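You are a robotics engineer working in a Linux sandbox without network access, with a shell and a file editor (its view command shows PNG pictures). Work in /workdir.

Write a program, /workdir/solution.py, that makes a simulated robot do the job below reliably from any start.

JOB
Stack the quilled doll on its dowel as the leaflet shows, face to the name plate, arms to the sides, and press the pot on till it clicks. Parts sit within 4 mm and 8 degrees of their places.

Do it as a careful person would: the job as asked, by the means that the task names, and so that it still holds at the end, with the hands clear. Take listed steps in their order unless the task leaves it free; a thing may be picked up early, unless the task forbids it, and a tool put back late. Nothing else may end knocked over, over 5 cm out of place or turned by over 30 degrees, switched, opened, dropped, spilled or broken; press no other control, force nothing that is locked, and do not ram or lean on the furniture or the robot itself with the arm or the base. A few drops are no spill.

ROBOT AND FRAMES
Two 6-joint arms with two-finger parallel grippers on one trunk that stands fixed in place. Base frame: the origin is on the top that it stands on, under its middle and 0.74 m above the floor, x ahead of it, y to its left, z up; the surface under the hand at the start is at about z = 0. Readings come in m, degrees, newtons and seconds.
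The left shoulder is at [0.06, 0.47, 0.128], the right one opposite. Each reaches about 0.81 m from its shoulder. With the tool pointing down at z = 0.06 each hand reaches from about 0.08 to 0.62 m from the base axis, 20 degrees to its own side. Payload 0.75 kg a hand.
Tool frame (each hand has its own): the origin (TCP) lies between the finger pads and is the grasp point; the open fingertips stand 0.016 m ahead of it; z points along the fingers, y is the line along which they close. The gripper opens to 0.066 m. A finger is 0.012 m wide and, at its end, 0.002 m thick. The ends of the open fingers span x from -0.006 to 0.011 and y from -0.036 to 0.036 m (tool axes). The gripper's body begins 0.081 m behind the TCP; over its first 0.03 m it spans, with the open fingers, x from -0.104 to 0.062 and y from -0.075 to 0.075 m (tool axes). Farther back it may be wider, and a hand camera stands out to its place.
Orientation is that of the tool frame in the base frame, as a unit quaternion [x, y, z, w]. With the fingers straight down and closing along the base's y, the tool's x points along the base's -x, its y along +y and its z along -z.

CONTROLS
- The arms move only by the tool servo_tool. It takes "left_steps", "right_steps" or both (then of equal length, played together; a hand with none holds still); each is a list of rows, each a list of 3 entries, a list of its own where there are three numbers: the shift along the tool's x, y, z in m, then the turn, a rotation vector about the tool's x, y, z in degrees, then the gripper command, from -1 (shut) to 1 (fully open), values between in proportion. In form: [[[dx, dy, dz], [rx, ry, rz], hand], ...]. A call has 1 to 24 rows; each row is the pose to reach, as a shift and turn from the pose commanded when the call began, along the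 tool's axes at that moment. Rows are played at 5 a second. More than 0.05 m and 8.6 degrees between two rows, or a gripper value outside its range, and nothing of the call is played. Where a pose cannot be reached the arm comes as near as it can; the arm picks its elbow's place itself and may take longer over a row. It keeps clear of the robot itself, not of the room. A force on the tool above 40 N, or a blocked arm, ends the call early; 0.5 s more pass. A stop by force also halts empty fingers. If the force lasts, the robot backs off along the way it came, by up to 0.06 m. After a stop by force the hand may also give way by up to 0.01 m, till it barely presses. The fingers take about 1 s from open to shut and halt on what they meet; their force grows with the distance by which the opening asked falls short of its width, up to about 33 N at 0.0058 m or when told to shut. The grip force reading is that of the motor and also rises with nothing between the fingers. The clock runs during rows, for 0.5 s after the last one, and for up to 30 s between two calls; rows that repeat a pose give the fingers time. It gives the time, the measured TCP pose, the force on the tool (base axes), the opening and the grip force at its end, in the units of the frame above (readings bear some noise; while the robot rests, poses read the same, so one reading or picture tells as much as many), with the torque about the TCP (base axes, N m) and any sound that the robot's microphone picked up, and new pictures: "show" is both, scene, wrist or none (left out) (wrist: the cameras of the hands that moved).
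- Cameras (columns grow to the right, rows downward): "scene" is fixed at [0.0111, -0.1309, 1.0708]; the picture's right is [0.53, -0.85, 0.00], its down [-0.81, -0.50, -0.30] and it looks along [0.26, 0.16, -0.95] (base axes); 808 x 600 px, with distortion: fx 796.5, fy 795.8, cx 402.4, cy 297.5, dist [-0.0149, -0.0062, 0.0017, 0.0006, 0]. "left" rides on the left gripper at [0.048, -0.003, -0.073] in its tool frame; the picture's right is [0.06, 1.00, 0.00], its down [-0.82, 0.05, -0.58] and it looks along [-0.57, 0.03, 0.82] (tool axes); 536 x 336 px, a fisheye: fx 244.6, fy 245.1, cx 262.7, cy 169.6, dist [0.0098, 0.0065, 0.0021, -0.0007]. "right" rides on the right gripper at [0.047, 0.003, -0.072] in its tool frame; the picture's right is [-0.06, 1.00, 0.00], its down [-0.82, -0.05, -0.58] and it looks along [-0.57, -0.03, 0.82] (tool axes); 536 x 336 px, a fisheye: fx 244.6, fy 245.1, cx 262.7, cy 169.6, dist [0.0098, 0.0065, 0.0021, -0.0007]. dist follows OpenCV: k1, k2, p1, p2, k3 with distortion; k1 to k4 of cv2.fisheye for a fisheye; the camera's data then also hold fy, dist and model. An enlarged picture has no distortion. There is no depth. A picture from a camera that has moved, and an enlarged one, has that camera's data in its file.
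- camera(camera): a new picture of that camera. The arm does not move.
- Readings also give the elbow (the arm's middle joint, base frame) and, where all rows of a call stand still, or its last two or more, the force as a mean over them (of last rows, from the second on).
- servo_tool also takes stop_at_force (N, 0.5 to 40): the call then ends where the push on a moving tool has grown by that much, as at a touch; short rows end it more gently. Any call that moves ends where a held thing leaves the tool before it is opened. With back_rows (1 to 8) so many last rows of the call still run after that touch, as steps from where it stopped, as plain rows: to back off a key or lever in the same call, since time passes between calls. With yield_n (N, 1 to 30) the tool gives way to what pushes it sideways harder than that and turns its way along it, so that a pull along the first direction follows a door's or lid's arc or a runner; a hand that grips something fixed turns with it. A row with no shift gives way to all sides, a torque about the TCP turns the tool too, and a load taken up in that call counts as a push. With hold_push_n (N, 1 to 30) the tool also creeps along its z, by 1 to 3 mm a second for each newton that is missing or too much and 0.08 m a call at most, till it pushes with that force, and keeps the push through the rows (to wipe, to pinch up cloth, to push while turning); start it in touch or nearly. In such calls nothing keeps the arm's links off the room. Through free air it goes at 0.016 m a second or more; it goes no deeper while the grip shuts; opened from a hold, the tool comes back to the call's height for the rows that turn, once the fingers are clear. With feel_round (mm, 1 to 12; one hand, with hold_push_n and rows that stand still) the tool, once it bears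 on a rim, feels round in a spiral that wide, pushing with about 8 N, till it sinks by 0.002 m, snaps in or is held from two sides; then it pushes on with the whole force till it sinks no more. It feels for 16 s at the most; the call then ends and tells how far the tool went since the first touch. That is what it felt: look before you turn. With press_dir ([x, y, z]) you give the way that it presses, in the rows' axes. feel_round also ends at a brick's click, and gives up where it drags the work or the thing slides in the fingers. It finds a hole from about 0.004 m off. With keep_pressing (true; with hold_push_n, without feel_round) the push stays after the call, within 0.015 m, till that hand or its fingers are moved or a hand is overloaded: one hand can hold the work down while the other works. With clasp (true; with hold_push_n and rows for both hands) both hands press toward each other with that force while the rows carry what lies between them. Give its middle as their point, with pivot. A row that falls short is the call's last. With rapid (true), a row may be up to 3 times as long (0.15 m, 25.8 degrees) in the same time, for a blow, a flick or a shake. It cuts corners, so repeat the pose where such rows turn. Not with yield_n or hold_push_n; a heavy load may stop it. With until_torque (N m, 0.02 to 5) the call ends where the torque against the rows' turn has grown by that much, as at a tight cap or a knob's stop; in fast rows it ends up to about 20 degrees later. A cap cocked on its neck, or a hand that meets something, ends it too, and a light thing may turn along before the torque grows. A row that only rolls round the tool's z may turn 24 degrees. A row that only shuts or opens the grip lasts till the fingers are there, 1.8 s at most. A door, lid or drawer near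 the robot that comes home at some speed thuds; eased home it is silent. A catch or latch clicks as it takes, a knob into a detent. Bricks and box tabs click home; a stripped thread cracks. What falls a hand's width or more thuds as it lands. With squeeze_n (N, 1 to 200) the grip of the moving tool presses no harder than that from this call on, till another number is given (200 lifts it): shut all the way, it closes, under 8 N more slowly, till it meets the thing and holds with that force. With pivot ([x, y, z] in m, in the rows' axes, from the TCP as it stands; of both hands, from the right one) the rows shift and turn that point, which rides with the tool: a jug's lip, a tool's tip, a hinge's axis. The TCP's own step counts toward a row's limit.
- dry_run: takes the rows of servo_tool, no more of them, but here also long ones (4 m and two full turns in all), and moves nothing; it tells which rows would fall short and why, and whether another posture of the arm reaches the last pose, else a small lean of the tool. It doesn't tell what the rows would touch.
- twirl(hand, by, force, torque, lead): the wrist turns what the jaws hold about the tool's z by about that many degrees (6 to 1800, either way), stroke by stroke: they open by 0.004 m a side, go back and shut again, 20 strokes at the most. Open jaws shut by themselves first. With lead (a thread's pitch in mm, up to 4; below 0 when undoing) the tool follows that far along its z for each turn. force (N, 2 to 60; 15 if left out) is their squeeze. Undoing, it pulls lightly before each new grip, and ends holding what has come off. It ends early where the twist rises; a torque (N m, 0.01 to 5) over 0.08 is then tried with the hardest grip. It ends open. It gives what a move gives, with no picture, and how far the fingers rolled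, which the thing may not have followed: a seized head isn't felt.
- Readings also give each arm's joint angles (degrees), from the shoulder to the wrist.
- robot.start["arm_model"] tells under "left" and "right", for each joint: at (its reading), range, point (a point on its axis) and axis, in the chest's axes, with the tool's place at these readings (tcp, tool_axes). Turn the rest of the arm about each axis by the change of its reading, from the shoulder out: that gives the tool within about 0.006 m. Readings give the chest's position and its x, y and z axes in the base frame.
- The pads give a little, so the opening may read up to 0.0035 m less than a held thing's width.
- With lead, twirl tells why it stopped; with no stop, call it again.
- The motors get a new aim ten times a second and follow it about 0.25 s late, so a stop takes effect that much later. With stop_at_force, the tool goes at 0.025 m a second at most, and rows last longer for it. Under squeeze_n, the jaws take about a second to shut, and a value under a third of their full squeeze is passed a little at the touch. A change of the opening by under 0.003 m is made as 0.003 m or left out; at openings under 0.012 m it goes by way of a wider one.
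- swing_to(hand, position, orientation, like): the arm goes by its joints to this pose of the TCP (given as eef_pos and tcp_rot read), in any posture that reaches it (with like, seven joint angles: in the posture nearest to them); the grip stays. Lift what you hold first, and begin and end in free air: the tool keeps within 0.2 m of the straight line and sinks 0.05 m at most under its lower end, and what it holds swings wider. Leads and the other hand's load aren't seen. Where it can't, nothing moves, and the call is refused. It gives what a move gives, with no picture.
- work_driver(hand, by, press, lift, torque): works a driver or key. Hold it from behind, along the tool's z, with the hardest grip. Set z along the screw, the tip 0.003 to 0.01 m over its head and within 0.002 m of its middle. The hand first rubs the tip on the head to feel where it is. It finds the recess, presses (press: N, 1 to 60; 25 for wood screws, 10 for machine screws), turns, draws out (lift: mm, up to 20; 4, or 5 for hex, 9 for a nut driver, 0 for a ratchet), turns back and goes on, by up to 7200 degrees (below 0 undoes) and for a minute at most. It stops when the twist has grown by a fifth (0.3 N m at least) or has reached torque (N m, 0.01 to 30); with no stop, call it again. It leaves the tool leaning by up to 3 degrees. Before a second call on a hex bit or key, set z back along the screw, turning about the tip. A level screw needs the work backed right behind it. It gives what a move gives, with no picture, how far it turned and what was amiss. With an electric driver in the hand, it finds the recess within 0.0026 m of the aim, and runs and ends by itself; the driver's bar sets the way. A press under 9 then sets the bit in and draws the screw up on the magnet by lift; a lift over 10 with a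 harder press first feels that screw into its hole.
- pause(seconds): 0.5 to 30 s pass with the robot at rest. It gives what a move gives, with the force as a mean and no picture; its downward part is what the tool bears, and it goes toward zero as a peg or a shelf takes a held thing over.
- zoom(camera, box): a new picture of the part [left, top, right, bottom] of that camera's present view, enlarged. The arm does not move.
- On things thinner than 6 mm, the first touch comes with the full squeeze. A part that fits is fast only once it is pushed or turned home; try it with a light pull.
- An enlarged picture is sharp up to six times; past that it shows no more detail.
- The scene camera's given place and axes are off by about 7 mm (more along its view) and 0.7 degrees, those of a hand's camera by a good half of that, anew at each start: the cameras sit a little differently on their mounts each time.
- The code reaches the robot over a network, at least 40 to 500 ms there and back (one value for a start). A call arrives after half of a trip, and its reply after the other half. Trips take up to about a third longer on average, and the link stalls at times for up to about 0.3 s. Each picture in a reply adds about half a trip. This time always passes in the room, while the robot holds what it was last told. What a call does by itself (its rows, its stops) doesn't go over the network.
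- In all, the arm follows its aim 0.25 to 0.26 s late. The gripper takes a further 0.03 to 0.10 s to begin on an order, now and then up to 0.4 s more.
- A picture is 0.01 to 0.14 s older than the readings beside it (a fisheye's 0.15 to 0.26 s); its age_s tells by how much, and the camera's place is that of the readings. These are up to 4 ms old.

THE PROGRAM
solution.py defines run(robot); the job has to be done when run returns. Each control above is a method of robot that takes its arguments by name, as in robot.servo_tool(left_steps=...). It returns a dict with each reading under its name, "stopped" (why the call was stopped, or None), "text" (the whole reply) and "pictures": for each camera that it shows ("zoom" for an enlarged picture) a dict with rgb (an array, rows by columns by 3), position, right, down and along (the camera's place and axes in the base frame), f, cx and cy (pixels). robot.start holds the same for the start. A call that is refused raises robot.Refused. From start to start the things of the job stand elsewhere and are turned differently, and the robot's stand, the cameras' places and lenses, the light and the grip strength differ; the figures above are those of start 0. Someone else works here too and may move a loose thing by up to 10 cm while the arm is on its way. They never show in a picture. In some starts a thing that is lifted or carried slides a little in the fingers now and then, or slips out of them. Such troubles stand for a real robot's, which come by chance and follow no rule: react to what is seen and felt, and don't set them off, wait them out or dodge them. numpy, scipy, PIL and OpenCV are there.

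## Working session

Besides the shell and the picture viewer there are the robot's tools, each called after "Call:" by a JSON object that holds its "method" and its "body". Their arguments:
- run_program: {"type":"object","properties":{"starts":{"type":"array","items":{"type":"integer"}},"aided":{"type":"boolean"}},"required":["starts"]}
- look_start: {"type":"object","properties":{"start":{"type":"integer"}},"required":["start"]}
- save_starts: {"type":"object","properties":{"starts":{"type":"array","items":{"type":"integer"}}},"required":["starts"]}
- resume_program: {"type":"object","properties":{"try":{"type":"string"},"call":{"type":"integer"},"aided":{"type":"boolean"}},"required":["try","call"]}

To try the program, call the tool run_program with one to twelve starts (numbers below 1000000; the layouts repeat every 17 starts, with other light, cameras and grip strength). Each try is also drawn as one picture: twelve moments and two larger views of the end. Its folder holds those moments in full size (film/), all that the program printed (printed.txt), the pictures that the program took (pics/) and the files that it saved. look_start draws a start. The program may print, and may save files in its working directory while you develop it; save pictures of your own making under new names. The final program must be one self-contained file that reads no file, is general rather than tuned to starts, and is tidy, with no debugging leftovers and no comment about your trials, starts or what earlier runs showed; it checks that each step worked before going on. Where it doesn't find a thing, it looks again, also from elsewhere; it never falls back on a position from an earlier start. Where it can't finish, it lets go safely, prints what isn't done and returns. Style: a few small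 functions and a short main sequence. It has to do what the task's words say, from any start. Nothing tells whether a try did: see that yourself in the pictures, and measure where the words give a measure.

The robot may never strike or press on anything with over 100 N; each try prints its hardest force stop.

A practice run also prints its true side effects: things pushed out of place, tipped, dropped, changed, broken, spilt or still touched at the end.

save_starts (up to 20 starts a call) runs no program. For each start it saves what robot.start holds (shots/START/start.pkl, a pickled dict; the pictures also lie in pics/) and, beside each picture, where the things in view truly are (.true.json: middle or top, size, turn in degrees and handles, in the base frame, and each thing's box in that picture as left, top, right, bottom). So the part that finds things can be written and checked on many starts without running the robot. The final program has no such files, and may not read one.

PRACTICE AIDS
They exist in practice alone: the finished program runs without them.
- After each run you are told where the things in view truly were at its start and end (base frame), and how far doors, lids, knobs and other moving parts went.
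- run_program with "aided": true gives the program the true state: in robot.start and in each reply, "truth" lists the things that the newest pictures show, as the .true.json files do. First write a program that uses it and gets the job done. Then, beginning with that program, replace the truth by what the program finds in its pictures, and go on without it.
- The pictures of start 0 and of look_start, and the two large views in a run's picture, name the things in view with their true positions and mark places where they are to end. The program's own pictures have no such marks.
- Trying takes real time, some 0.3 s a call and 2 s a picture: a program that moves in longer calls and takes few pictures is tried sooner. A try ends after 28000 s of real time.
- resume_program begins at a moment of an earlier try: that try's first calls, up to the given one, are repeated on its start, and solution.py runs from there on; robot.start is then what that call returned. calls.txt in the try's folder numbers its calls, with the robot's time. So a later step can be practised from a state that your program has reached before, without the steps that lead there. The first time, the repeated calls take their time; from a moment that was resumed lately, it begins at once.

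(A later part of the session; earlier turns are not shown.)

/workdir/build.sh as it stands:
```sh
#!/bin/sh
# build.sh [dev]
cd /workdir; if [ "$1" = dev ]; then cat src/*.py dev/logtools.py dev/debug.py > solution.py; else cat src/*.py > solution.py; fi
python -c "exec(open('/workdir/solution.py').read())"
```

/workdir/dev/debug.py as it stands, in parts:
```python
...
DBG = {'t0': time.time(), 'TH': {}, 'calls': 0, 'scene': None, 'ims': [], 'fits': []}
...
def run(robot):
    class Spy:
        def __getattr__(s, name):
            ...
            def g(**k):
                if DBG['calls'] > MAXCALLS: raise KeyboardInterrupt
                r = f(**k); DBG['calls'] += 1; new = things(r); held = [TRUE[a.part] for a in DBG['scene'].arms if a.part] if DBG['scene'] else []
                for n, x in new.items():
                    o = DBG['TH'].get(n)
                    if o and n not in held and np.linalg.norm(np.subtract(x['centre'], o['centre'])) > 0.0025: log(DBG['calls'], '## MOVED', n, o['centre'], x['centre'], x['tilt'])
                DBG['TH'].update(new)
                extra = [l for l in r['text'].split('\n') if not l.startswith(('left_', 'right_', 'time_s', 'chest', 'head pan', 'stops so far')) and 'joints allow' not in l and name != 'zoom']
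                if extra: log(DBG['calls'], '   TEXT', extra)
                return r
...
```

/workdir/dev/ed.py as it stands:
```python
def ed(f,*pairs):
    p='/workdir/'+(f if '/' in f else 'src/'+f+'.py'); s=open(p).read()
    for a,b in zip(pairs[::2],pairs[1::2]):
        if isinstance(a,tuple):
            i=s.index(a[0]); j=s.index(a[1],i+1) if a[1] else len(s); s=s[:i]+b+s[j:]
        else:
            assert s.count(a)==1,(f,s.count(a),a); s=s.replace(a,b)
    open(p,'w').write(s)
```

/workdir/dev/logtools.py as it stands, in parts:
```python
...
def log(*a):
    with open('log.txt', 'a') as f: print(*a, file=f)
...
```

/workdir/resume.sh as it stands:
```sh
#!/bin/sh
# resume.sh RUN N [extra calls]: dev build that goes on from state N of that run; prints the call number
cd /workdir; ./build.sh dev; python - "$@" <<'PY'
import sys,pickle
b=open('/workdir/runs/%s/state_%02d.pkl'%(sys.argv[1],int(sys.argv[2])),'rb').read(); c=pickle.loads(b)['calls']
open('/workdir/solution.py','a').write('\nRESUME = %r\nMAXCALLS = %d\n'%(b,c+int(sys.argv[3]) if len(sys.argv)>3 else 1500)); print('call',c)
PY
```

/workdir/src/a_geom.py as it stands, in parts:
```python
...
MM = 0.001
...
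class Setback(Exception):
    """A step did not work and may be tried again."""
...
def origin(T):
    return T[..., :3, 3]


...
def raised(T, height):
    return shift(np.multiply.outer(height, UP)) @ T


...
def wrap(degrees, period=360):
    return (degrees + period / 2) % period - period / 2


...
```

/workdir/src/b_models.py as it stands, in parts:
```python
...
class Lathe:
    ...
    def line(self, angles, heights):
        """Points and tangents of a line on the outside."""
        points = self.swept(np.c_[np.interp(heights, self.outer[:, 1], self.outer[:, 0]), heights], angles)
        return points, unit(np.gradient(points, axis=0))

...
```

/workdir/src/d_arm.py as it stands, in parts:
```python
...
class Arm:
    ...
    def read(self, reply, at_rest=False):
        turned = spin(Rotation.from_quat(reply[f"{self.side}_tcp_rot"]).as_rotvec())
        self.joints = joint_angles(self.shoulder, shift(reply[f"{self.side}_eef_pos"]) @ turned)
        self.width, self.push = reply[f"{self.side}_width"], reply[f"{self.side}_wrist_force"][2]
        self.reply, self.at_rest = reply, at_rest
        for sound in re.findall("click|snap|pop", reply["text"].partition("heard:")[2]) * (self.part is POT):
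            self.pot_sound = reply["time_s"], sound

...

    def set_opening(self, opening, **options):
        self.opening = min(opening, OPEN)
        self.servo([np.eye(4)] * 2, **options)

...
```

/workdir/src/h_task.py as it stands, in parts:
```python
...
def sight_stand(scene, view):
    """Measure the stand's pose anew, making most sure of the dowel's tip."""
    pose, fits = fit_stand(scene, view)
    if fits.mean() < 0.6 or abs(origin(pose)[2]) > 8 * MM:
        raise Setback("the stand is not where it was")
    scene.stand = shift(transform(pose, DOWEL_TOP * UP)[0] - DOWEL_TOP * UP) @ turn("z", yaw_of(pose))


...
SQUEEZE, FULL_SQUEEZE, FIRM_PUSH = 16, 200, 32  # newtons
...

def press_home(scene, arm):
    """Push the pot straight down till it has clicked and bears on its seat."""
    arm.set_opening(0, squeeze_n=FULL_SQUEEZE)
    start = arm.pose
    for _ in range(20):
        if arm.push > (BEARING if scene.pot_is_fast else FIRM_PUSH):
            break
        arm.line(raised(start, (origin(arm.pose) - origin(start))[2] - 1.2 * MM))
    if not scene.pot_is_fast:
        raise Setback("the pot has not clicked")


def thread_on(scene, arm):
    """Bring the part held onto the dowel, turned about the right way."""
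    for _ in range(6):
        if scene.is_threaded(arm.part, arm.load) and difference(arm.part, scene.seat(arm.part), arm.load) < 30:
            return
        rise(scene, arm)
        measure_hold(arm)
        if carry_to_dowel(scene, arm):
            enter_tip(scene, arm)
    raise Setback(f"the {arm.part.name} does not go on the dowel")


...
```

View /workdir/v/a.png

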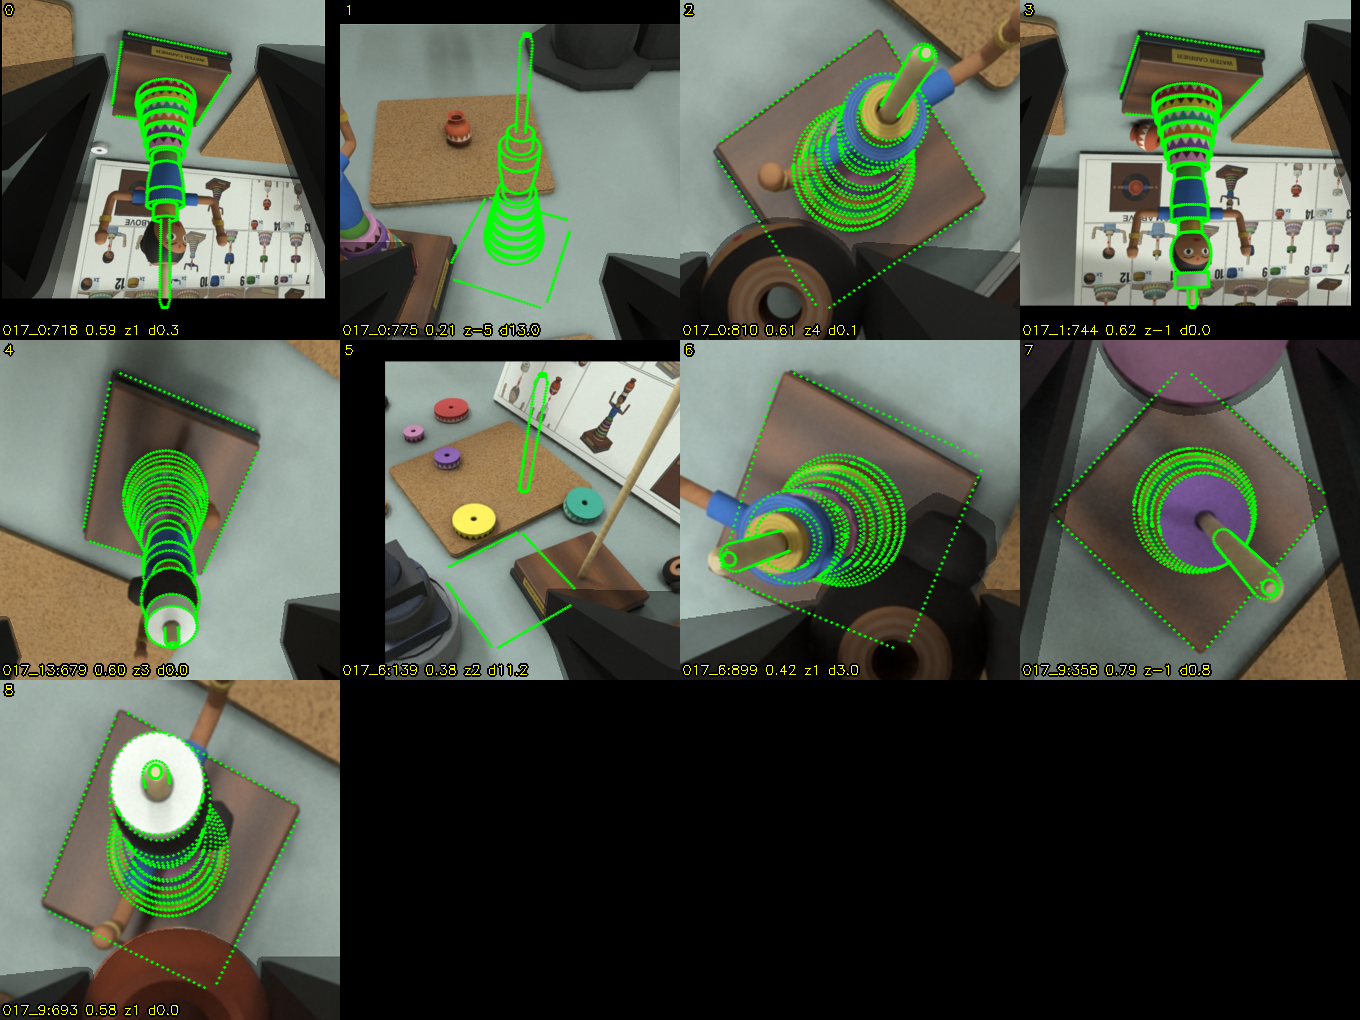

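```bash
cd /workdir && python - <<'EOF'
exec(open('/workdir/dev/ed.py').read())
ed('h_task','fits.mean() < 0.6 or','fits.mean() < (0.5 if scene.stacked else 0.6) or')
EOF
./resume.sh 017_start13 12 120
```

```text
call 663
```

Call:
{"method": "resume_program", "body": {"try": "017_start13", "call": 663, "aided": true}}

```text
start 13: the program ran to its end; ended at 1203 s after 47 calls; force stops 0; side effects: none; picture: runs/018_start13/film.png
truly, at the start (base frame, m): doll stand middle [0.264, -0.066, 0.09], turned -82.0 degrees; skirt coil middle [0.192, 0.282, 0.005], turned -4.0 degrees; skirt coil middle [0.225, 0.062, 0.013], turned -90.0 degrees; skirt coil middle [0.324, 0.261, 0.005], turned 151.0 degrees; skirt coil middle [0.077, 0.1, 0.005], turned -131.0 degrees; skirt coil middle [0.285, 0.175, 0.013], turned 71.0 degrees; skirt coil middle [0.226, 0.179, 0.013], turned 35.0 degrees; belt coil middle [0.256, -0.182, 0.013], turned -150.0 degrees; bodice coil middle [0.282, -0.419, 0.01], turned -161.0 degrees; pair of arms middle [0.389, -0.257, 0.026], turned -176.0 degrees; necklace coil middle [0.192, -0.428, 0.005], turned -31.0 degrees; doll head middle [0.352, -0.313, 0.021], turned -169.0 degrees; head pad coil middle [0.335, -0.199, 0.013], turned 166.0 degrees; water pot middle [0.29, -0.26, 0.024], turned -90.0 degrees; board of skirt coils middle [0.29, 0.11, 0.004], turned -90.0 degrees; doll leaflet middle [0.537, 0.037, 0.133], turned -89.0 degrees
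truly, at the end (base frame, m): doll stand middle [0.264, -0.067, 0.09], turned -83.0 degrees; skirt coil middle [0.264, -0.067, 0.029], turned -99.0 degrees; skirt coil middle [0.263, -0.067, 0.039], turned 106.0 degrees; skirt coil middle [0.263, -0.067, 0.049], turned -107.0 degrees; skirt coil middle [0.264, -0.068, 0.059], turned 29.0 degrees; skirt coil middle [0.264, -0.068, 0.069], turned 18.0 degrees; skirt coil middle [0.264, -0.068, 0.078], turned 162.0 degrees; belt coil middle [0.263, -0.067, 0.088], turned -145.0 degrees; bodice coil middle [0.263, -0.068, 0.103], turned 133.0 degrees; pair of arms middle [0.263, -0.068, 0.131], turned 93.0 degrees; necklace coil middle [0.263, -0.068, 0.128], turned -123.0 degrees; doll head middle [0.267, -0.067, 0.145], turned -82.0 degrees; head pad coil middle [0.264, -0.068, 0.163], turned 44.0 degrees; water pot middle [0.264, -0.067, 0.184], turned -152.0 degrees; board of doll parts middle [0.29, -0.261, 0.004], turned -90.0 degrees; board of skirt coils middle [0.29, 0.11, 0.004], turned -90.0 degrees
```

```bash
cd /workdir; grep -vE "MOVED (skirt|belt|bod|pair|neck|doll head|head pad)" runs/018_start13/log.txt | cut -c1-140
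```

```text
663 STATE 12
663 PLAN pot pick 0.04 right tilt 21 heading 170 [ 30.  14. 115.  20.  68.  30.]
666   approach (291.2 -260.0 21.2) t0.5 y0.0 share 0.82 fit [1.71] [ 290 -261   24] t0 y-180
668      line z55.4 err [0.  1.3 0.2] F [2.0, 0.5, 4.2] 0.0434
669      line z29.9 err [-0.8 -0.1  0.3] F [0.9, 1.8, 4.6] 0.0434
671      line z69.0 err [ 2.3  0.8 -1.5] F [-2.1, -0.3, -5.5] 0.0301
673   measure_hold (292.8 -259.7 60.1) t1.6 y-0.3 share 0.78 fit [1.68] [ 292 -260   63] t2 y-180
      hold [-0.4 -0.1  8.6] axis [20.2  0.2] w 0.0301 15.1
677   stand (263.1 -68.1 3.5) t0.0 y-172.0 tilt 0.5 share 0.68 [264 -67  90] t0 y-173
678   measure_hold (277.9 -115.6 229.8) t0.3 y-62.3 share 0.82 fit [1.72] [ 278 -115  231] t1 y118
      hold [-0.5 -0.2  8.7] axis [20.4  0.5] w 0.0301 14.8
679      line z217.3 err [-0.  -0.5 -2.1] F [-6.3, -9.6, -4.6] 0.0301
681   measure_hold (263.7 -68.7 207.5) t0.5 y-62.0 share 0.81 fit [1.71] [264 -68 208] t1 y118
      hold [-0.5 -0.1  8.7] axis [20.3  0.4] w 0.0301 14.5
682      line z210.3 err [0.3 0.4 0.9] F [6.5, 6.9, 3.5] 0.0301
683      line z206.3 err [-0.2 -0.5  0.2] F [6.5, 7.4, 3.7] 0.0301
684      line z202.1 err [-0.3  0.5  0.9] F [4.5, 5.6, 3.4] 0.0301
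685      line z197.7 err [-0.2  0.6  1. ] F [1.9, 3.7, 4.0] 0.0301
686      line z193.3 err [-0.7  1.  -1.3] F [-4.4, -3.5, 0.4] 0.0301
688   measure_hold (263.1 -68.2 183.8) t0.5 y-62.1 share 0.81 fit [1.71] [264 -68 185] t0 y118
      hold [-0.5 -0.1  8.6] axis [20.2  0.5] w 0.0301 14.6
690      line z190.9 err [ 0.  -0.   1.1] F [-1.8, -1.4, 4.6] 0.0298
691      line z190.8 err [0.1 0.1 1.2] F [-0.6, -0.4, 5.6] 0.0298
692      line z190.8 err [0.4 0.4 1.1] F [2.8, 1.7, 9.4] 0.0298
693    TEXT ['heard: snap']
693      line z190.7 err [0.1 0.5 0.1] F [2.1, 2.0, 7.1] 0.0298
694      line z189.5 err [0.2 0.5 1.2] F [3.3, 5.9, 9.3] 0.0298
695      line z189.6 err [0.2 0.5 1.2] F [3.8, 7.1, 11.2] 0.0298
696      line z189.5 err [0.2 0.5 1.2] F [3.7, 8.1, 12.1] 0.0298
697      line z189.5 err [0.2 0.4 1.1] F [5.8, 10.1, 11.7] 0.0298
698      line z189.4 err [0.3 0.4 1.2] F [4.2, 10.1, 9.7] 0.0298
699      line z189.4 err [0.2 0.3 1.2] F [5.3, 10.2, 9.8] 0.0298
700      line z189.5 err [0.1 0.4 1.1] F [-4.0, -4.6, 5.3] 0.0298
701      line z189.4 err [0.1 0.4 1.3] F [5.4, 7.7, 13.0] 0.0298
702      line z189.4 err [0.1 0.3 1.1] F [6.4, 10.5, 12.7] 0.0298
703      line z189.4 err [0.1 0.3 1.1] F [5.6, 10.6, 15.7] 0.0298
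705      line z203.5 err [ 0.4 -0.1 -7.8] F [0.4, -0.1, -6.5] 0.0387
706      line z235.6 err [ 1.3 -0.5 -0.9] F [0.8, -0.5, -6.4] 0.0387
708   is_seated (263.0 -67.7 182.9) t0.5 y-172.0 share 0.88 fit [1.77] [264 -67 184] t0 y118
  SEATED pot ([-0.1, 0.5, -0.1], 0.5) t=1668
real time 217 cpu 5 mem 265
```

View /workdir/runs/018_start13/film.png

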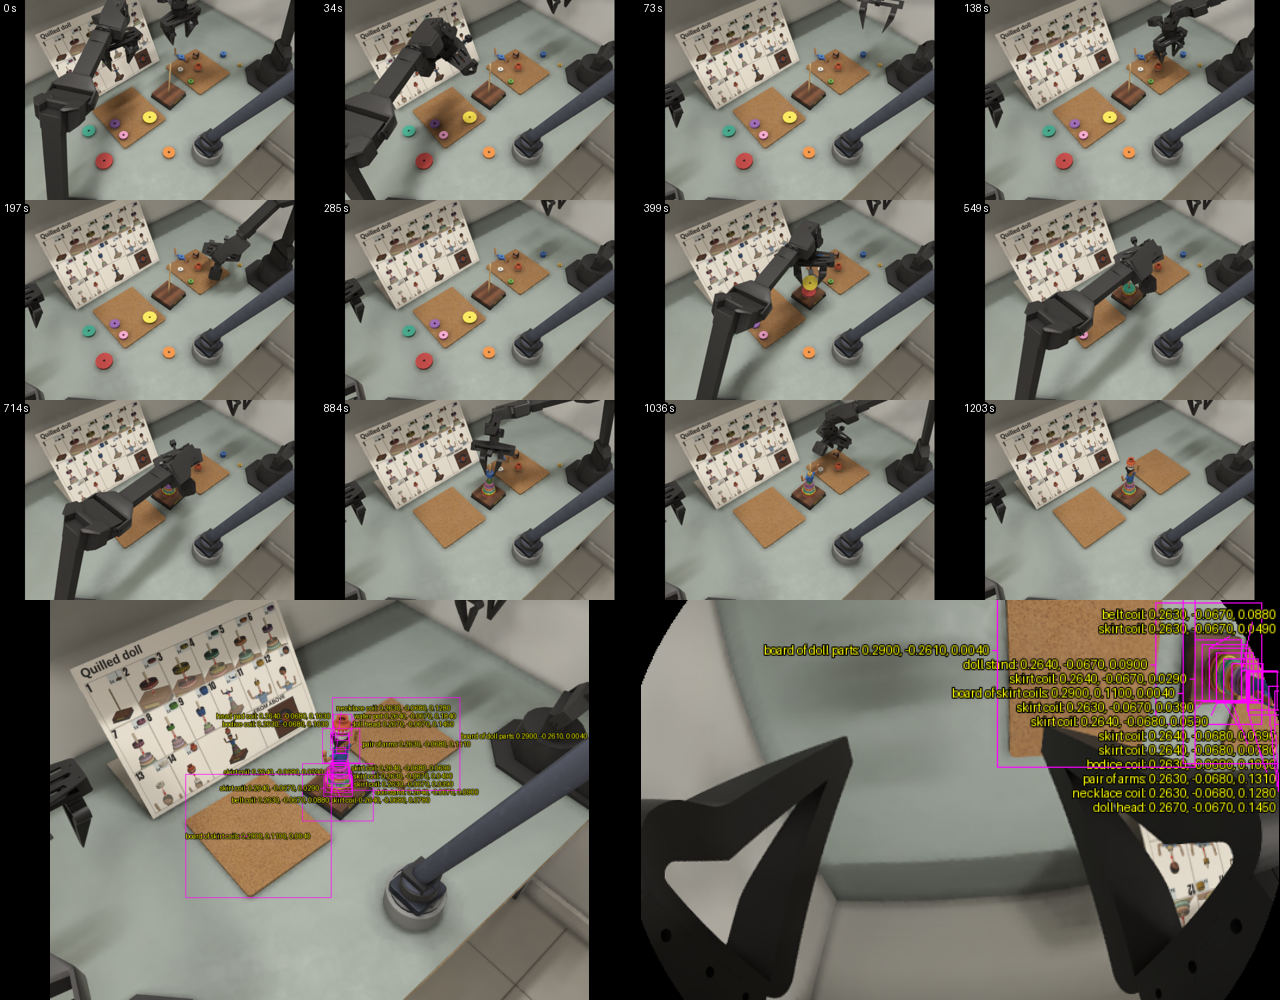

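```bash
cd /workdir && python - <<'EOF'
exec(open('/workdir/dev/ed.py').read())
ed('h_task',('def press_home(','def thread_on'),'''def press_home(scene, arm):
    """Push the pot straight down till it clicks, then ease off."""
    arm.set_opening(0, squeeze_n=FULL_SQUEEZE)
    arm.creep(-1.5 * MM, until=lambda: scene.pot_is_fast or arm.push > FIRM_PUSH)
    arm.creep(1.5 * MM, until=lambda: arm.push < 4)
    if not scene.pot_is_fast:
        raise Setback("the pot has not clicked")


''')
ed('d_arm','''    def set_opening(self''','''    def creep(self, step, until):
        """Aim straight up or down in small steps till a condition holds."""
        start = self.pose
        for _ in range(25):
            if until():
                break
            self.line(raised(start, (origin(self.pose) - origin(start))[2] + step))

    def set_opening(self''')
EOF
for r in runs/017_start*; do echo $r; grep -E "SEATED (pair|head )|is_seated|  stand \(" $r/log.txt | grep -B2 -E "SEATED (pair|head \()" | grep -v '^--' | sed -E 's/\([-0-9. ]+\)//; s/share.*\[/[/' | cut -c1-90 | paste - - - | cut -c1-220; done
```

```text
runs/017_start0
498   stand  t0.0 y-179.9 tilt 0.3 [250 -75  90] t0 y-180	521   is_seated  t1.2 y180.0 [250 -75 131] t0 y0	  SEATED pair of arms ([-0.8, 0.6, -0.8], 1.2) t=1537
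557   is_seated  t0.4 y-179.7 [250 -75 128] t0 y-133	590   stand  t0.0 y-179.7 tilt 0.4 [250 -75  90] t0 y-180	!! NOT SEATED head ([115.2, 21.9, -122.8], 84.1) t=1739
616   stand  t0.0 y-179.6 tilt 0.3 [250 -75  90] t0 y-180	634   is_seated  t1.5 y152.5 [253 -77 145] t0 y152	!! NOT SEATED head ([0.4, -0.6, 1.1], 27.9) t=1923
638   stand  t0.0 y-179.7 tilt 0.2 [250 -75  90] t0 y-180	639   is_seated  t0.9 y152.5 [253 -77 145] t0 y152	!! NOT SEATED head ([-1.0, 0.4, 1.7], 27.8) t=1936
741   stand  t0.0 y-179.9 tilt 0.8 [250 -75  90] t0 y-180	742   is_seated  t2.5 y151.9 [253 -77 145] t0 y152	!! NOT SEATED head ([-0.4, 0.2, 1.3], 28.2) t=2271
787   stand  t0.0 y163.9 tilt 0.6 [366 -65  90] t0 y164	788   is_seated  t0.8 y108.4 [367 -69 145] t0 y109	!! NOT SEATED head ([-0.2, 1.2, 0.7], 55.5) t=2640
810   stand  t0.0 y164.1 tilt 0.3 [366 -65  90] t0 y164	828   is_seated  t0.9 y162.5 [369 -67 145] t0 y162	  SEATED head ([-0.6, 0.0, 1.2], 1.6) t=2815
runs/017_start1
480   stand  t0.0 y179.2 tilt 0.4 [202 -82  90] t0 y179	499   is_seated  t0.5 y-179.6 [202 -82 131] t0 y1	  SEATED pair of arms ([-0.3, 0.8, -0.5], 1.2) t=1445
554   stand  t0.0 y179.2 tilt 0.6 [202 -82  90] t0 y179	571   is_seated  t1.1 y178.9 [206 -82 145] t0 y179	  SEATED head ([-0.3, 0.1, 0.7], 1.1) t=1652
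runs/017_start12
614   stand  t0.0 y176.6 tilt 0.1 [187 -44  90] t0 y177	633   is_seated  t0.4 y177.4 [187 -44 131] t0 y178	  SEATED pair of arms ([-0.2, 0.1, -0.8], 0.8) t=1822
687   stand  t0.0 y176.7 tilt 0.1 [187 -44  90] t0 y177	705   is_seated  t1.2 y177.6 [191 -44 145] t0 y178	  SEATED head ([-0.4, 0.8, -0.6], 1.2) t=2095
runs/017_start13
540   stand  t0.0 y-171.5 tilt 0.5 [264 -66  90] t0 y-172	558   is_seated  t1.4 y-171.4 [264 -66 131] t0 y8	  SEATED pair of arms ([-0.3, -0.1, 0.2], 1.4) t=1745
613   stand  t0.0 y-171.5 tilt 0.6 [264 -66  90] t0 y-172	630   is_seated  t0.5 y-170.2 [267 -67 145] t0 y-172	  SEATED head ([-0.3, -1.5, 2.2], 1.3) t=2066
runs/017_start14
runs/017_start16
575   is_seated  t2.5 y-180.0 [291 -73 104] t0 y176	583   stand  t0.0 y180.0 tilt 0.3 [291 -73  90] t0 y-180	!! NOT SEATED pair of arms ([29.3, -261.8, -96.3], 89.3) t=1644
607   stand  t0.0 y-180.0 tilt 0.4 [291 -73  90] t0 y-180	625   is_seated  t3.1 y179.4 [291 -73 131] t0 y-180	  SEATED pair of arms ([-0.1, 0.2, 0.5], 3.1) t=1785
677   stand  t0.0 y-179.9 tilt 0.5 [291 -73  90] t0 y-180	694   is_seated  t0.3 y179.8 [294 -73 145] t0 y179	  SEATED head ([0.0, 0.1, 1.5], 0.3) t=2040
runs/017_start6
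488   is_seated  t1.9 y172.6 [172 -46 104] t0 y91	495   stand  t0.0 y172.6 tilt 0.1 [172 -46  90] t0 y173	!! NOT SEATED pair of arms ([-16.4, -217.7, -94.8], 42.8) t=1596
504   stand  t0.0 y172.5 tilt 0.5 [172 -46  90] t0 y173	!! NOT SEATED pair of arms ([-16.9, -217.4, -93.3], 42.9) t=1624	629   stand  t0.0 y172.5 tilt 0.3 [172 -46  90] t0 y173
648   stand  t0.0 y172.7 tilt 0.4 [172 -46  90] t0 y173	!! NOT SEATED pair of arms ([225.8, -125.9, -112.8], 28.7) t=2134	671   stand  t0.0 y172.6 tilt 0.6 [172 -46  90] t0 y173
689   is_seated  t1.0 y172.7 [172 -46 131] t0 y173	  SEATED pair of arms ([-0.4, 1.0, -0.4], 1.0) t=2298	724   is_seated  t0.7 y172.5 [172 -45 128] t0 y-111
752   stand  t0.0 y172.7 tilt 0.4 [172 -46  90] t0 y173	!! NOT SEATED head ([194.9, -106.2, -124.8], 157.2) t=2538	788   stand  t0.0 y172.5 tilt 0.3 [172 -46  90] t0 y173
807   stand  t0.0 y172.7 tilt 0.4 [172 -46  90] t0 y173	!! NOT SEATED head ([201.6, -134.7, -131.7], 21.0) t=2745	923   stand  t0.0 y172.6 tilt 0.3 [172 -46  90] t0 y173
924   is_seated  t103.3 y-13.6 [281 -51  13] t0 y-90	!! NOT SEATED head ([109.8, -8.0, -131.3], 96.8) t=3137	949   stand  t0.0 y172.6 tilt 0.6 [172 -46  90] t0 y173
966   is_seated  t1.8 y172.4 [176 -46 145] t0 y172	  SEATED head ([-0.1, 0.4, 2.0], 1.8) t=3312	
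runs/017_start9
475   stand  t0.0 y-178.2 tilt 0.8 [193 -13  90] t0 y-179	494   is_seated  t1.5 y-178.6 [192 -13 131] t0 y-179	  SEATED pair of arms ([-1.4, 0.5, -0.8], 1.5) t=1625
583   stand  t0.0 y-178.2 tilt 0.6 [193 -13  90] t0 y-179	600   is_seated  t0.4 y-178.1 [197 -12 145] t0 y-177	  SEATED head ([0.0, 1.5, 1.6], 0.4) t=2065
```

```bash
cd /workdir && ls runs/017_start1 | grep -v "^o_\|state_"; ls runs/017_start1/pics | tail -4; ls runs/018_start13/pics | head -30 | tr '\n' ' '; cat dev/logtools.py; df -h /workdir | tail -1
```

```text
calls.txt
film
film.png
fits.pkl
log.txt
pics
printed.txt
scenes.pkl
solution.py
991_zoom.json
991_zoom.png
995_zoom.json
995_zoom.png
721_zoom.json 721_zoom.png 724_zoom.json 724_zoom.png 732_zoom.json 732_zoom.png 733_zoom.json 733_zoom.png 736_zoom.json 736_zoom.png 737_zoom.json 737_zoom.png 740_zoom.json 740_zoom.png 747_zoom.json 747_zoom.png 767_zoom.json 767_zoom.png 

import pickle, time, os
np.set_printoptions(precision=4, suppress=True, linewidth=170)
def log(*a):
    with open('log.txt', 'a') as f: print(*a, file=f)
def things(r):
    t = r.get('truth', []); t = t if isinstance(t, list) else t['things']
    return {(x['name'] + (str(int(round(x['size'][0] * 1000))) if x['name'] == 'skirt coil' else '')): x for x in t}
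TRUE = dict(zip(LEAFLET_ORDER, ['skirt coil56', 'skirt coil51', 'skirt coil46', 'skirt coil41', 'skirt coil36', 'skirt coil31', 'belt coil', 'bodice coil', 'pair of arms', 'necklace coil', 'doll head', 'head pad coil', 'water pot']))
/dev/vda        252G  3.8G   78G   5% /
```

```bash
cd /workdir && python - <<'EOF'
exec(open('/workdir/dev/ed.py').read())
ed('dev/debug.py',"                DBG['TH'].update(new)","""                    if o and n not in held and n in ('doll stand', 'pair of arms', 'doll head') and x['centre'][2] > 0.08 and abs(wrap(x['yaw'] - o['yaw'])) > 0.5: log(DBG['calls'], '## TURNED', n, o['yaw'], x['yaw'])
                DBG['TH'].update(new)""")
EOF
./build.sh dev; free -m | head -2
```

```text
               total        used        free      shared  buff/cache   available
Mem:            3987         384        3500          13         332        3602
```

Call:
{"method": "run_program", "body": {"starts": [14,2,3,7,8,10,11,15], "aided": true}}

```text
start 14: the program ran to its end; ended at 1221 s after 717 calls; force stops 0; side effects: none; picture: runs/019_start14/film.png
truly, at the start (base frame, m): doll stand middle [0.176, -0.037, 0.09], turned -91.0 degrees; skirt coil middle [0.319, 0.169, 0.013], turned 16.0 degrees; skirt coil middle [0.124, 0.077, 0.013], turned -57.0 degrees; skirt coil middle [0.338, 0.284, 0.005], turned -59.0 degrees; skirt coil middle [0.286, -0.058, 0.005], turned 99.0 degrees; skirt coil middle [0.243, 0.105, 0.013], turned -5.0 degrees; skirt coil middle [0.128, 0.186, 0.013], turned 15.0 degrees; belt coil middle [0.228, -0.152, 0.013], turned -28.0 degrees; bodice coil middle [0.417, -0.248, 0.01], turned 132.0 degrees; pair of arms middle [0.309, 0.027, 0.019], turned -29.0 degrees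; necklace coil middle [0.376, -0.186, 0.005], turned -88.0 degrees; doll head middle [0.206, -0.339, 0.013], turned 108.0 degrees; head pad coil middle [0.343, -0.298, 0.013], turned -154.0 degrees; water pot middle [0.24, -0.21, 0.024], turned -90.0 degrees; board of doll parts middle [0.24, -0.21, 0.004], turned -90.0 degrees; doll leaflet middle [0.503, 0.083, 0.133], turned -94.0 degrees
truly, at the end (base frame, m): doll stand middle [0.175, -0.033, 0.09], turned -91.0 degrees; skirt coil middle [0.175, -0.033, 0.029], turned -24.0 degrees; skirt coil middle [0.175, -0.033, 0.039], turned -37.0 degrees; skirt coil middle [0.175, -0.033, 0.049], turned 131.0 degrees; skirt coil middle [0.175, -0.033, 0.059], turned 91.0 degrees; skirt coil middle [0.175, -0.034, 0.069], turned 19.0 degrees; skirt coil middle [0.175, -0.034, 0.078], turned -140.0 degrees; belt coil middle [0.175, -0.033, 0.088], turned 121.0 degrees; bodice coil middle [0.175, -0.034, 0.103], turned -49.0 degrees; pair of arms middle [0.175, -0.033, 0.131], turned -90.0 degrees; necklace coil middle [0.175, -0.034, 0.128], turned -157.0 degrees; doll head middle [0.179, -0.034, 0.145], turned -93.0 degrees; head pad coil middle [0.343, -0.298, 0.013], turned -154.0 degrees; water pot middle [0.24, -0.21, 0.024], turned -90.0 degrees; board of skirt coils middle [0.224, 0.141, 0.004], turned -90.0 degrees; board of doll parts middle [0.24, -0.21, 0.004], turned -90.0 degrees
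Setback: the purple skirt coil is not in view.
Setback: the head needs another grip.
Setback: the head is not in view.
EXC

start 2: the program ran to its end; ended at 878 s after 625 calls; force stops 0; side effects: none; picture: runs/019_start2/film.png
truly, at the start (base frame, m): doll stand middle [0.285, -0.045, 0.09], turned -86.0 degrees; skirt coil middle [0.407, 0.273, 0.013], turned 88.0 degrees; skirt coil middle [0.323, 0.086, 0.013], turned 154.0 degrees; skirt coil middle [0.408, 0.153, 0.013], turned -18.0 degrees; skirt coil middle [0.43, 0.039, 0.005], turned 129.0 degrees; skirt coil middle [0.243, 0.245, 0.013], turned -3.0 degrees; skirt coil middle [0.446, -0.073, 0.005], turned 140.0 degrees; belt coil middle [0.133, 0.074, 0.005], turned 156.0 degrees; bodice coil middle [0.371, -0.103, 0.014], turned -104.0 degrees; pair of arms middle [0.434, -0.177, 0.026], turned 94.0 degrees; necklace coil middle [0.543, -0.232, 0.005], turned -173.0 degrees; doll head middle [0.547, -0.172, 0.013], turned 99.0 degrees; head pad coil middle [0.293, -0.228, 0.013], turned 149.0 degrees; water pot middle [0.34, -0.21, 0.024], turned -90.0 degrees; board of skirt coils middle [0.344, 0.173, 0.004], turned -83.0 degrees; doll leaflet middle [0.587, 0.106, 0.133], turned -91.0 degrees
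truly, at the end (base frame, m): doll stand middle [0.285, -0.046, 0.09], turned -86.0 degrees; skirt coil middle [0.285, -0.046, 0.029], turned 172.0 degrees; skirt coil middle [0.285, -0.046, 0.039], turned 31.0 degrees; skirt coil middle [0.285, -0.046, 0.049], turned -23.0 degrees; skirt coil middle [0.286, -0.046, 0.059], turned 105.0 degrees; skirt coil middle [0.286, -0.046, 0.069], turned 102.0 degrees; skirt coil middle [0.286, -0.046, 0.078], turned -155.0 degrees; belt coil middle [0.285, -0.045, 0.088], turned -41.0 degrees; bodice coil middle [0.285, -0.046, 0.103], turned -90.0 degrees; pair of arms middle [0.285, -0.046, 0.131], turned 95.0 degrees; necklace coil middle [0.285, -0.046, 0.128], turned -116.0 degrees; doll head middle [0.289, -0.046, 0.145], turned -86.0 degrees; head pad coil middle [0.293, -0.228, 0.013], turned 149.0 degrees; water pot middle [0.34, -0.21, 0.024], turned -90.0 degrees; board of doll parts middle [0.34, -0.21, 0.004], turned -90.0 degrees; board of skirt coils middle [0.344, 0.173, 0.004], turned -83.0 degrees
Setback: the necklace is not in view.
Setback: the head is not in view.
EXC

start 3: the program ran to its end; ended at 971 s after 636 calls; force stops 0; side effects: none; picture: runs/019_start3/film.png
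truly, at the start (base frame, m): doll stand middle [0.312, -0.039, 0.09], turned -86.0 degrees; skirt coil middle [0.26, 0.308, 0.005], turned 133.0 degrees; skirt coil middle [0.22, 0.098, 0.011], turned -54.0 degrees; skirt coil middle [0.428, 0.3, 0.005], turned -20.0 degrees; skirt coil middle [0.419, -0.021, 0.005], turned -85.0 degrees; skirt coil middle [0.383, 0.117, 0.013], turned -35.0 degrees; skirt coil middle [0.445, 0.117, 0.011], turned -151.0 degrees; belt coil middle [0.289, 0.113, 0.013], turned 27.0 degrees; bodice coil middle [0.25, -0.412, 0.01], turned -110.0 degrees; pair of arms middle [0.422, -0.134, 0.026], turned -92.0 degrees; necklace coil middle [0.274, -0.203, 0.013], turned 113.0 degrees; doll head middle [0.394, 0.062, 0.021], turned -87.0 degrees; head pad coil middle [0.365, -0.347, 0.005], turned 64.0 degrees; water pot middle [0.34, -0.21, 0.024], turned -90.0 degrees; board of doll parts middle [0.34, -0.21, 0.004], turned -90.0 degrees; board of skirt coils middle [0.332, 0.148, 0.004], turned -88.0 degrees
truly, at the end (base frame, m): doll stand middle [0.315, -0.047, 0.09], turned -86.0 degrees; skirt coil middle [0.315, -0.048, 0.029], turned -42.0 degrees; skirt coil middle [0.315, -0.048, 0.039], turned 75.0 degrees; skirt coil middle [0.315, -0.048, 0.049], turned -87.0 degrees; skirt coil middle [0.315, -0.048, 0.059], turned -61.0 degrees; skirt coil middle [0.314, -0.048, 0.069], turned -154.0 degrees; skirt coil middle [0.314, -0.047, 0.078], turned -172.0 degrees; belt coil middle [0.314, -0.047, 0.088], turned -89.0 degrees; bodice coil middle [0.314, -0.047, 0.103], turned 55.0 degrees; pair of arms middle [0.314, -0.047, 0.131], turned -87.0 degrees; necklace coil middle [0.314, -0.047, 0.128], turned -123.0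 degrees; doll head middle [0.318, -0.047, 0.145], turned -87.0 degrees; head pad coil middle [0.365, -0.347, 0.005], turned 64.0 degrees; water pot middle [0.342, -0.209, 0.024], turned -90.0 degrees; board of doll parts middle [0.342, -0.209, 0.004], turned -90.0 degrees; board of skirt coils middle [0.333, 0.147, 0.004], turned -88.0 degrees
Setback: the purple skirt coil is not in view.
EXC

start 7: the program ran to its end; ended at 797 s after 578 calls; force stops 0; side effects: none; picture: runs/019_start7/film.png
truly, at the start (base frame, m): doll stand middle [0.25, -0.025, 0.09], turned -90.0 degrees; skirt coil middle [0.365, 0.128, 0.013], turned -176.0 degrees; skirt coil middle [0.28, 0.07, 0.013], turned 95.0 degrees; skirt coil middle [0.235, 0.207, 0.013], turned 6.0 degrees; skirt coil middle [0.126, 0.168, 0.005], turned 170.0 degrees; skirt coil middle [0.38, 0.022, 0.005], turned 23.0 degrees; skirt coil middle [0.169, 0.243, 0.005], turned 167.0 degrees; belt coil middle [0.189, -0.104, 0.005], turned 87.0 degrees; bodice coil middle [0.37, -0.1, 0.018], turned 10.0 degrees; pair of arms middle [0.461, -0.131, 0.018], turned -159.0 degrees; necklace coil middle [0.272, -0.364, 0.005], turned -144.0 degrees; doll head middle [0.401, -0.365, 0.013], turned -58.0 degrees; head pad coil middle [0.426, -0.236, 0.008], turned 175.0 degrees; water pot middle [0.309, -0.195, 0.024], turned -89.0 degrees; board of skirt coils middle [0.29, 0.16, 0.004], turned -90.0 degrees; board of doll parts middle [0.309, -0.195, 0.004], turned -89.0 degrees
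truly, at the end (base frame, m): doll stand middle [0.25, -0.03, 0.09], turned -90.0 degrees; skirt coil middle [0.25, -0.03, 0.029], turned -109.0 degrees; skirt coil middle [0.25, -0.03, 0.039], turned -15.0 degrees; skirt coil middle [0.25, -0.03, 0.049], turned 31.0 degrees; skirt coil middle [0.251, -0.03, 0.059], turned 41.0 degrees; skirt coil middle [0.25, -0.03, 0.069], turned 12.0 degrees; skirt coil middle [0.25, -0.03, 0.078], turned 31.0 degrees; belt coil middle [0.25, -0.03, 0.088], turned 99.0 degrees; bodice coil middle [0.25, -0.03, 0.103], turned 30.0 degrees; pair of arms middle [0.25, -0.03, 0.131], turned -90.0 degrees; necklace coil middle [0.25, -0.03, 0.128], turned 140.0 degrees; doll head middle [0.254, -0.03, 0.145], turned -91.0 degrees; head pad coil middle [0.426, -0.236, 0.008], turned 176.0 degrees; water pot middle [0.309, -0.197, 0.024], turned -89.0 degrees; board of doll parts middle [0.309, -0.197, 0.004], turned -89.0 degrees; board of skirt coils middle [0.29, 0.16, 0.004], turned -90.0 degrees
EXC

start 8: the program ran to its end; ended at 1062 s after 613 calls; force stops 0; side effects: none; picture: runs/019_start8/film.png
truly, at the start (base frame, m): doll stand middle [0.23, -0.018, 0.09], turned -100.0 degrees; skirt coil middle [0.305, 0.21, 0.013], turned -90.0 degrees; skirt coil middle [0.157, 0.122, 0.013], turned -32.0 degrees; skirt coil middle [0.348, 0.044, 0.009], turned -100.0 degrees; skirt coil middle [0.119, 0.197, 0.009], turned 116.0 degrees; skirt coil middle [0.261, 0.338, 0.005], turned 176.0 degrees; skirt coil middle [0.19, 0.328, 0.005], turned 83.0 degrees; belt coil middle [0.209, -0.117, 0.013], turned 154.0 degrees; bodice coil middle [0.347, -0.287, 0.018], turned 123.0 degrees; pair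 of arms middle [0.342, -0.146, 0.026], turned -72.0 degrees; necklace coil middle [0.285, -0.365, 0.005], turned 176.0 degrees; doll head middle [0.349, -0.041, 0.013], turned 115.0 degrees; head pad coil middle [0.236, -0.279, 0.013], turned -51.0 degrees; water pot middle [0.254, -0.203, 0.024], turned -87.0 degrees; doll leaflet middle [0.506, 0.097, 0.133], turned -91.0 degrees; board of skirt coils middle [0.24, 0.16, 0.004], turned -90.0 degrees
truly, at the end (base frame, m): doll stand middle [0.229, -0.019, 0.09], turned -100.0 degrees; skirt coil middle [0.229, -0.02, 0.029], turned 1.0 degrees; skirt coil middle [0.229, -0.019, 0.039], turned -159.0 degrees; skirt coil middle [0.229, -0.019, 0.049], turned -118.0 degrees; skirt coil middle [0.229, -0.019, 0.059], turned -160.0 degrees; skirt coil middle [0.229, -0.019, 0.069], turned -160.0 degrees; skirt coil middle [0.229, -0.019, 0.078], turned 149.0 degrees; belt coil middle [0.229, -0.019, 0.088], turned -58.0 degrees; bodice coil middle [0.229, -0.019, 0.103], turned 122.0 degrees; pair of arms middle [0.229, -0.019, 0.131], turned -100.0 degrees; necklace coil middle [0.229, -0.019, 0.128], turned -28.0 degrees; doll head middle [0.232, -0.02, 0.145], turned -97.0 degrees; head pad coil middle [0.237, -0.277, 0.013], turned -52.0 degrees; water pot middle [0.255, -0.202, 0.024], turned -87.0 degrees; board of skirt coils middle [0.24, 0.16, 0.004], turned -90.0 degrees; board of doll parts middle [0.255, -0.202, 0.004], turned -87.0 degrees
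Setback: no hand can get at the pair of arms.
Setback: no hand can get at the pair of arms.
Setback: no hand can get at the pair of arms.
EXC

start 10: the program ran to its end; ended at 834 s after 587 calls; force stops 0; side effects: none; picture: runs/019_start10/film.png
truly, at the start (base frame, m): doll stand middle [0.236, -0.018, 0.09], turned -88.0 degrees; skirt coil middle [0.015, 0.14, 0.005], turned -142.0 degrees; skirt coil middle [0.209, 0.081, 0.013], turned 17.0 degrees; skirt coil middle [0.369, 0.046, 0.009], turned 165.0 degrees; skirt coil middle [0.173, 0.164, 0.01], turned -82.0 degrees; skirt coil middle [0.286, 0.313, 0.005], turned -89.0 degrees; skirt coil middle [0.376, -0.076, 0.005], turned 116.0 degrees; belt coil middle [0.21, -0.105, 0.009], turned 1.0 degrees; bodice coil middle [0.297, -0.301, 0.018], turned 101.0 degrees; pair of arms middle [0.343, -0.188, 0.026], turned -84.0 degrees; necklace coil middle [0.241, -0.258, 0.013], turned -63.0 degrees; doll head middle [0.472, -0.209, 0.013], turned -70.0 degrees; head pad coil middle [0.387, -0.3, 0.013], turned 21.0 degrees; water pot middle [0.29, -0.21, 0.024], turned -90.0 degrees; board of doll parts middle [0.29, -0.21, 0.004], turned -90.0 degrees; board of skirt coils middle [0.29, 0.16, 0.004], turned -90.0 degrees
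truly, at the end (base frame, m): doll stand middle [0.236, -0.022, 0.09], turned -88.0 degrees; skirt coil middle [0.236, -0.023, 0.029], turned 94.0 degrees; skirt coil middle [0.237, -0.022, 0.039], turned -100.0 degrees; skirt coil middle [0.236, -0.022, 0.049], turned 136.0 degrees; skirt coil middle [0.236, -0.022, 0.059], turned -29.0 degrees; skirt coil middle [0.236, -0.022, 0.069], turned -78.0 degrees; skirt coil middle [0.236, -0.022, 0.078], turned 55.0 degrees; belt coil middle [0.236, -0.022, 0.088], turned 29.0 degrees; bodice coil middle [0.236, -0.022, 0.103], turned 79.0 degrees; pair of arms middle [0.236, -0.022, 0.131], turned 88.0 degrees; necklace coil middle [0.236, -0.021, 0.128], turned -144.0 degrees; doll head middle [0.24, -0.021, 0.145], turned -83.0 degrees; head pad coil middle [0.386, -0.301, 0.013], turned 21.0 degrees; water pot middle [0.289, -0.211, 0.024], turned -90.0 degrees; board of skirt coils middle [0.29, 0.16, 0.004], turned -90.0 degrees; board of doll parts middle [0.289, -0.211, 0.004], turned -90.0 degrees
EXC

start 11: the program ran to its end; ended at 1162 s after 629 calls; force stops 0; side effects: none; picture: runs/019_start11/film.png
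truly, at the start (base frame, m): doll stand middle [0.277, -0.025, 0.09], turned -89.0 degrees; skirt coil middle [0.392, 0.006, 0.005], turned 168.0 degrees; skirt coil middle [0.311, 0.102, 0.013], turned -114.0 degrees; skirt coil middle [0.336, 0.305, 0.005], turned -61.0 degrees; skirt coil middle [0.155, 0.137, 0.005], turned -133.0 degrees; skirt coil middle [0.185, 0.255, 0.005], turned 42.0 degrees; skirt coil middle [0.425, 0.174, 0.013], turned -58.0 degrees; belt coil middle [0.294, -0.138, 0.013], turned -159.0 degrees; bodice coil middle [0.47, -0.28, 0.013], turned 100.0 degrees; pair of arms middle [0.539, -0.217, 0.018], turned -113.0 degrees; necklace coil middle [0.416, -0.205, 0.013], turned 143.0 degrees; doll head middle [0.319, -0.346, 0.013], turned -175.0 degrees; head pad coil middle [0.418, -0.124, 0.013], turned -61.0 degrees; water pot middle [0.34, -0.21, 0.024], turned -90.0 degrees; board of skirt coils middle [0.34, 0.16, 0.004], turned -90.0 degrees; doll leaflet middle [0.582, 0.098, 0.133], turned -93.0 degrees
truly, at the end (base frame, m): doll stand middle [0.277, -0.026, 0.09], turned -89.0 degrees; skirt coil middle [0.277, -0.027, 0.029], turned 56.0 degrees; skirt coil middle [0.277, -0.027, 0.039], turned 119.0 degrees; skirt coil middle [0.277, -0.027, 0.049], turned -57.0 degrees; skirt coil middle [0.277, -0.027, 0.059], turned 102.0 degrees; skirt coil middle [0.277, -0.026, 0.069], turned -135.0 degrees; skirt coil middle [0.277, -0.027, 0.078], turned 156.0 degrees; belt coil middle [0.277, -0.027, 0.088], turned 99.0 degrees; bodice coil middle [0.277, -0.027, 0.103], turned -109.0 degrees; pair of arms middle [0.277, -0.027, 0.131], turned -88.0 degrees; necklace coil middle [0.277, -0.027, 0.128], turned 128.0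 degrees; doll head middle [0.281, -0.027, 0.145], turned -90.0 degrees; head pad coil middle [0.418, -0.124, 0.013], turned -62.0 degrees; water pot middle [0.34, -0.21, 0.024], turned -90.0 degrees; board of doll parts middle [0.34, -0.21, 0.004], turned -90.0 degrees; board of skirt coils middle [0.34, 0.16, 0.004], turned -90.0 degrees
Setback: the red skirt coil is not in view.
Setback: the orange skirt coil does not lie still.
EXC

start 15: the program ran to its end; ended at 939 s after 644 calls; force stops 0; side effects: none; picture: runs/019_start15/film.png
truly, at the start (base frame, m): doll stand middle [0.207, -0.039, 0.09], turned -97.0 degrees; skirt coil middle [0.328, 0.196, 0.013], turned 62.0 degrees; skirt coil middle [0.188, 0.121, 0.013], turned 149.0 degrees; skirt coil middle [0.32, 0.021, 0.005], turned -172.0 degrees; skirt coil middle [0.222, 0.345, 0.005], turned -56.0 degrees; skirt coil middle [0.073, 0.19, 0.005], turned 44.0 degrees; skirt coil middle [0.315, 0.123, 0.013], turned -106.0 degrees; belt coil middle [0.193, -0.184, 0.013], turned -180.0 degrees; bodice coil middle [0.327, -0.07, 0.01], turned 58.0 degrees; pair of arms middle [0.196, -0.34, 0.021], turned -82.0 degrees; necklace coil middle [0.285, -0.261, 0.013], turned -78.0 degrees; doll head middle [0.24, -0.143, 0.021], turned 172.0 degrees; head pad coil middle [0.36, -0.261, 0.009], turned -180.0 degrees; water pot middle [0.246, -0.218, 0.024], turned -88.0 degrees; doll leaflet middle [0.502, 0.114, 0.133], turned -88.0 degrees; board of skirt coils middle [0.237, 0.174, 0.004], turned -92.0 degrees
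truly, at the end (base frame, m): doll stand middle [0.206, -0.04, 0.09], turned -97.0 degrees; skirt coil middle [0.206, -0.04, 0.029], turned 26.0 degrees; skirt coil middle [0.206, -0.04, 0.039], turned 13.0 degrees; skirt coil middle [0.206, -0.04, 0.049], turned -178.0 degrees; skirt coil middle [0.207, -0.04, 0.059], turned -2.0 degrees; skirt coil middle [0.206, -0.04, 0.069], turned -114.0 degrees; skirt coil middle [0.207, -0.04, 0.078], turned 110.0 degrees; belt coil middle [0.207, -0.04, 0.088], turned -18.0 degrees; bodice coil middle [0.206, -0.04, 0.103], turned 79.0 degrees; pair of arms middle [0.207, -0.04, 0.131], turned 83.0 degrees; necklace coil middle [0.207, -0.04, 0.128], turned -137.0 degrees; doll head middle [0.211, -0.041, 0.145], turned -96.0 degrees; head pad coil middle [0.36, -0.261, 0.009], turned -180.0 degrees; water pot middle [0.246, -0.218, 0.024], turned -88.0 degrees; board of doll parts middle [0.246, -0.218, 0.004], turned -88.0 degrees; board of skirt coils middle [0.237, 0.174, 0.004], turned -92.0 degrees
Setback: no hand can get at the head.
EXC
```

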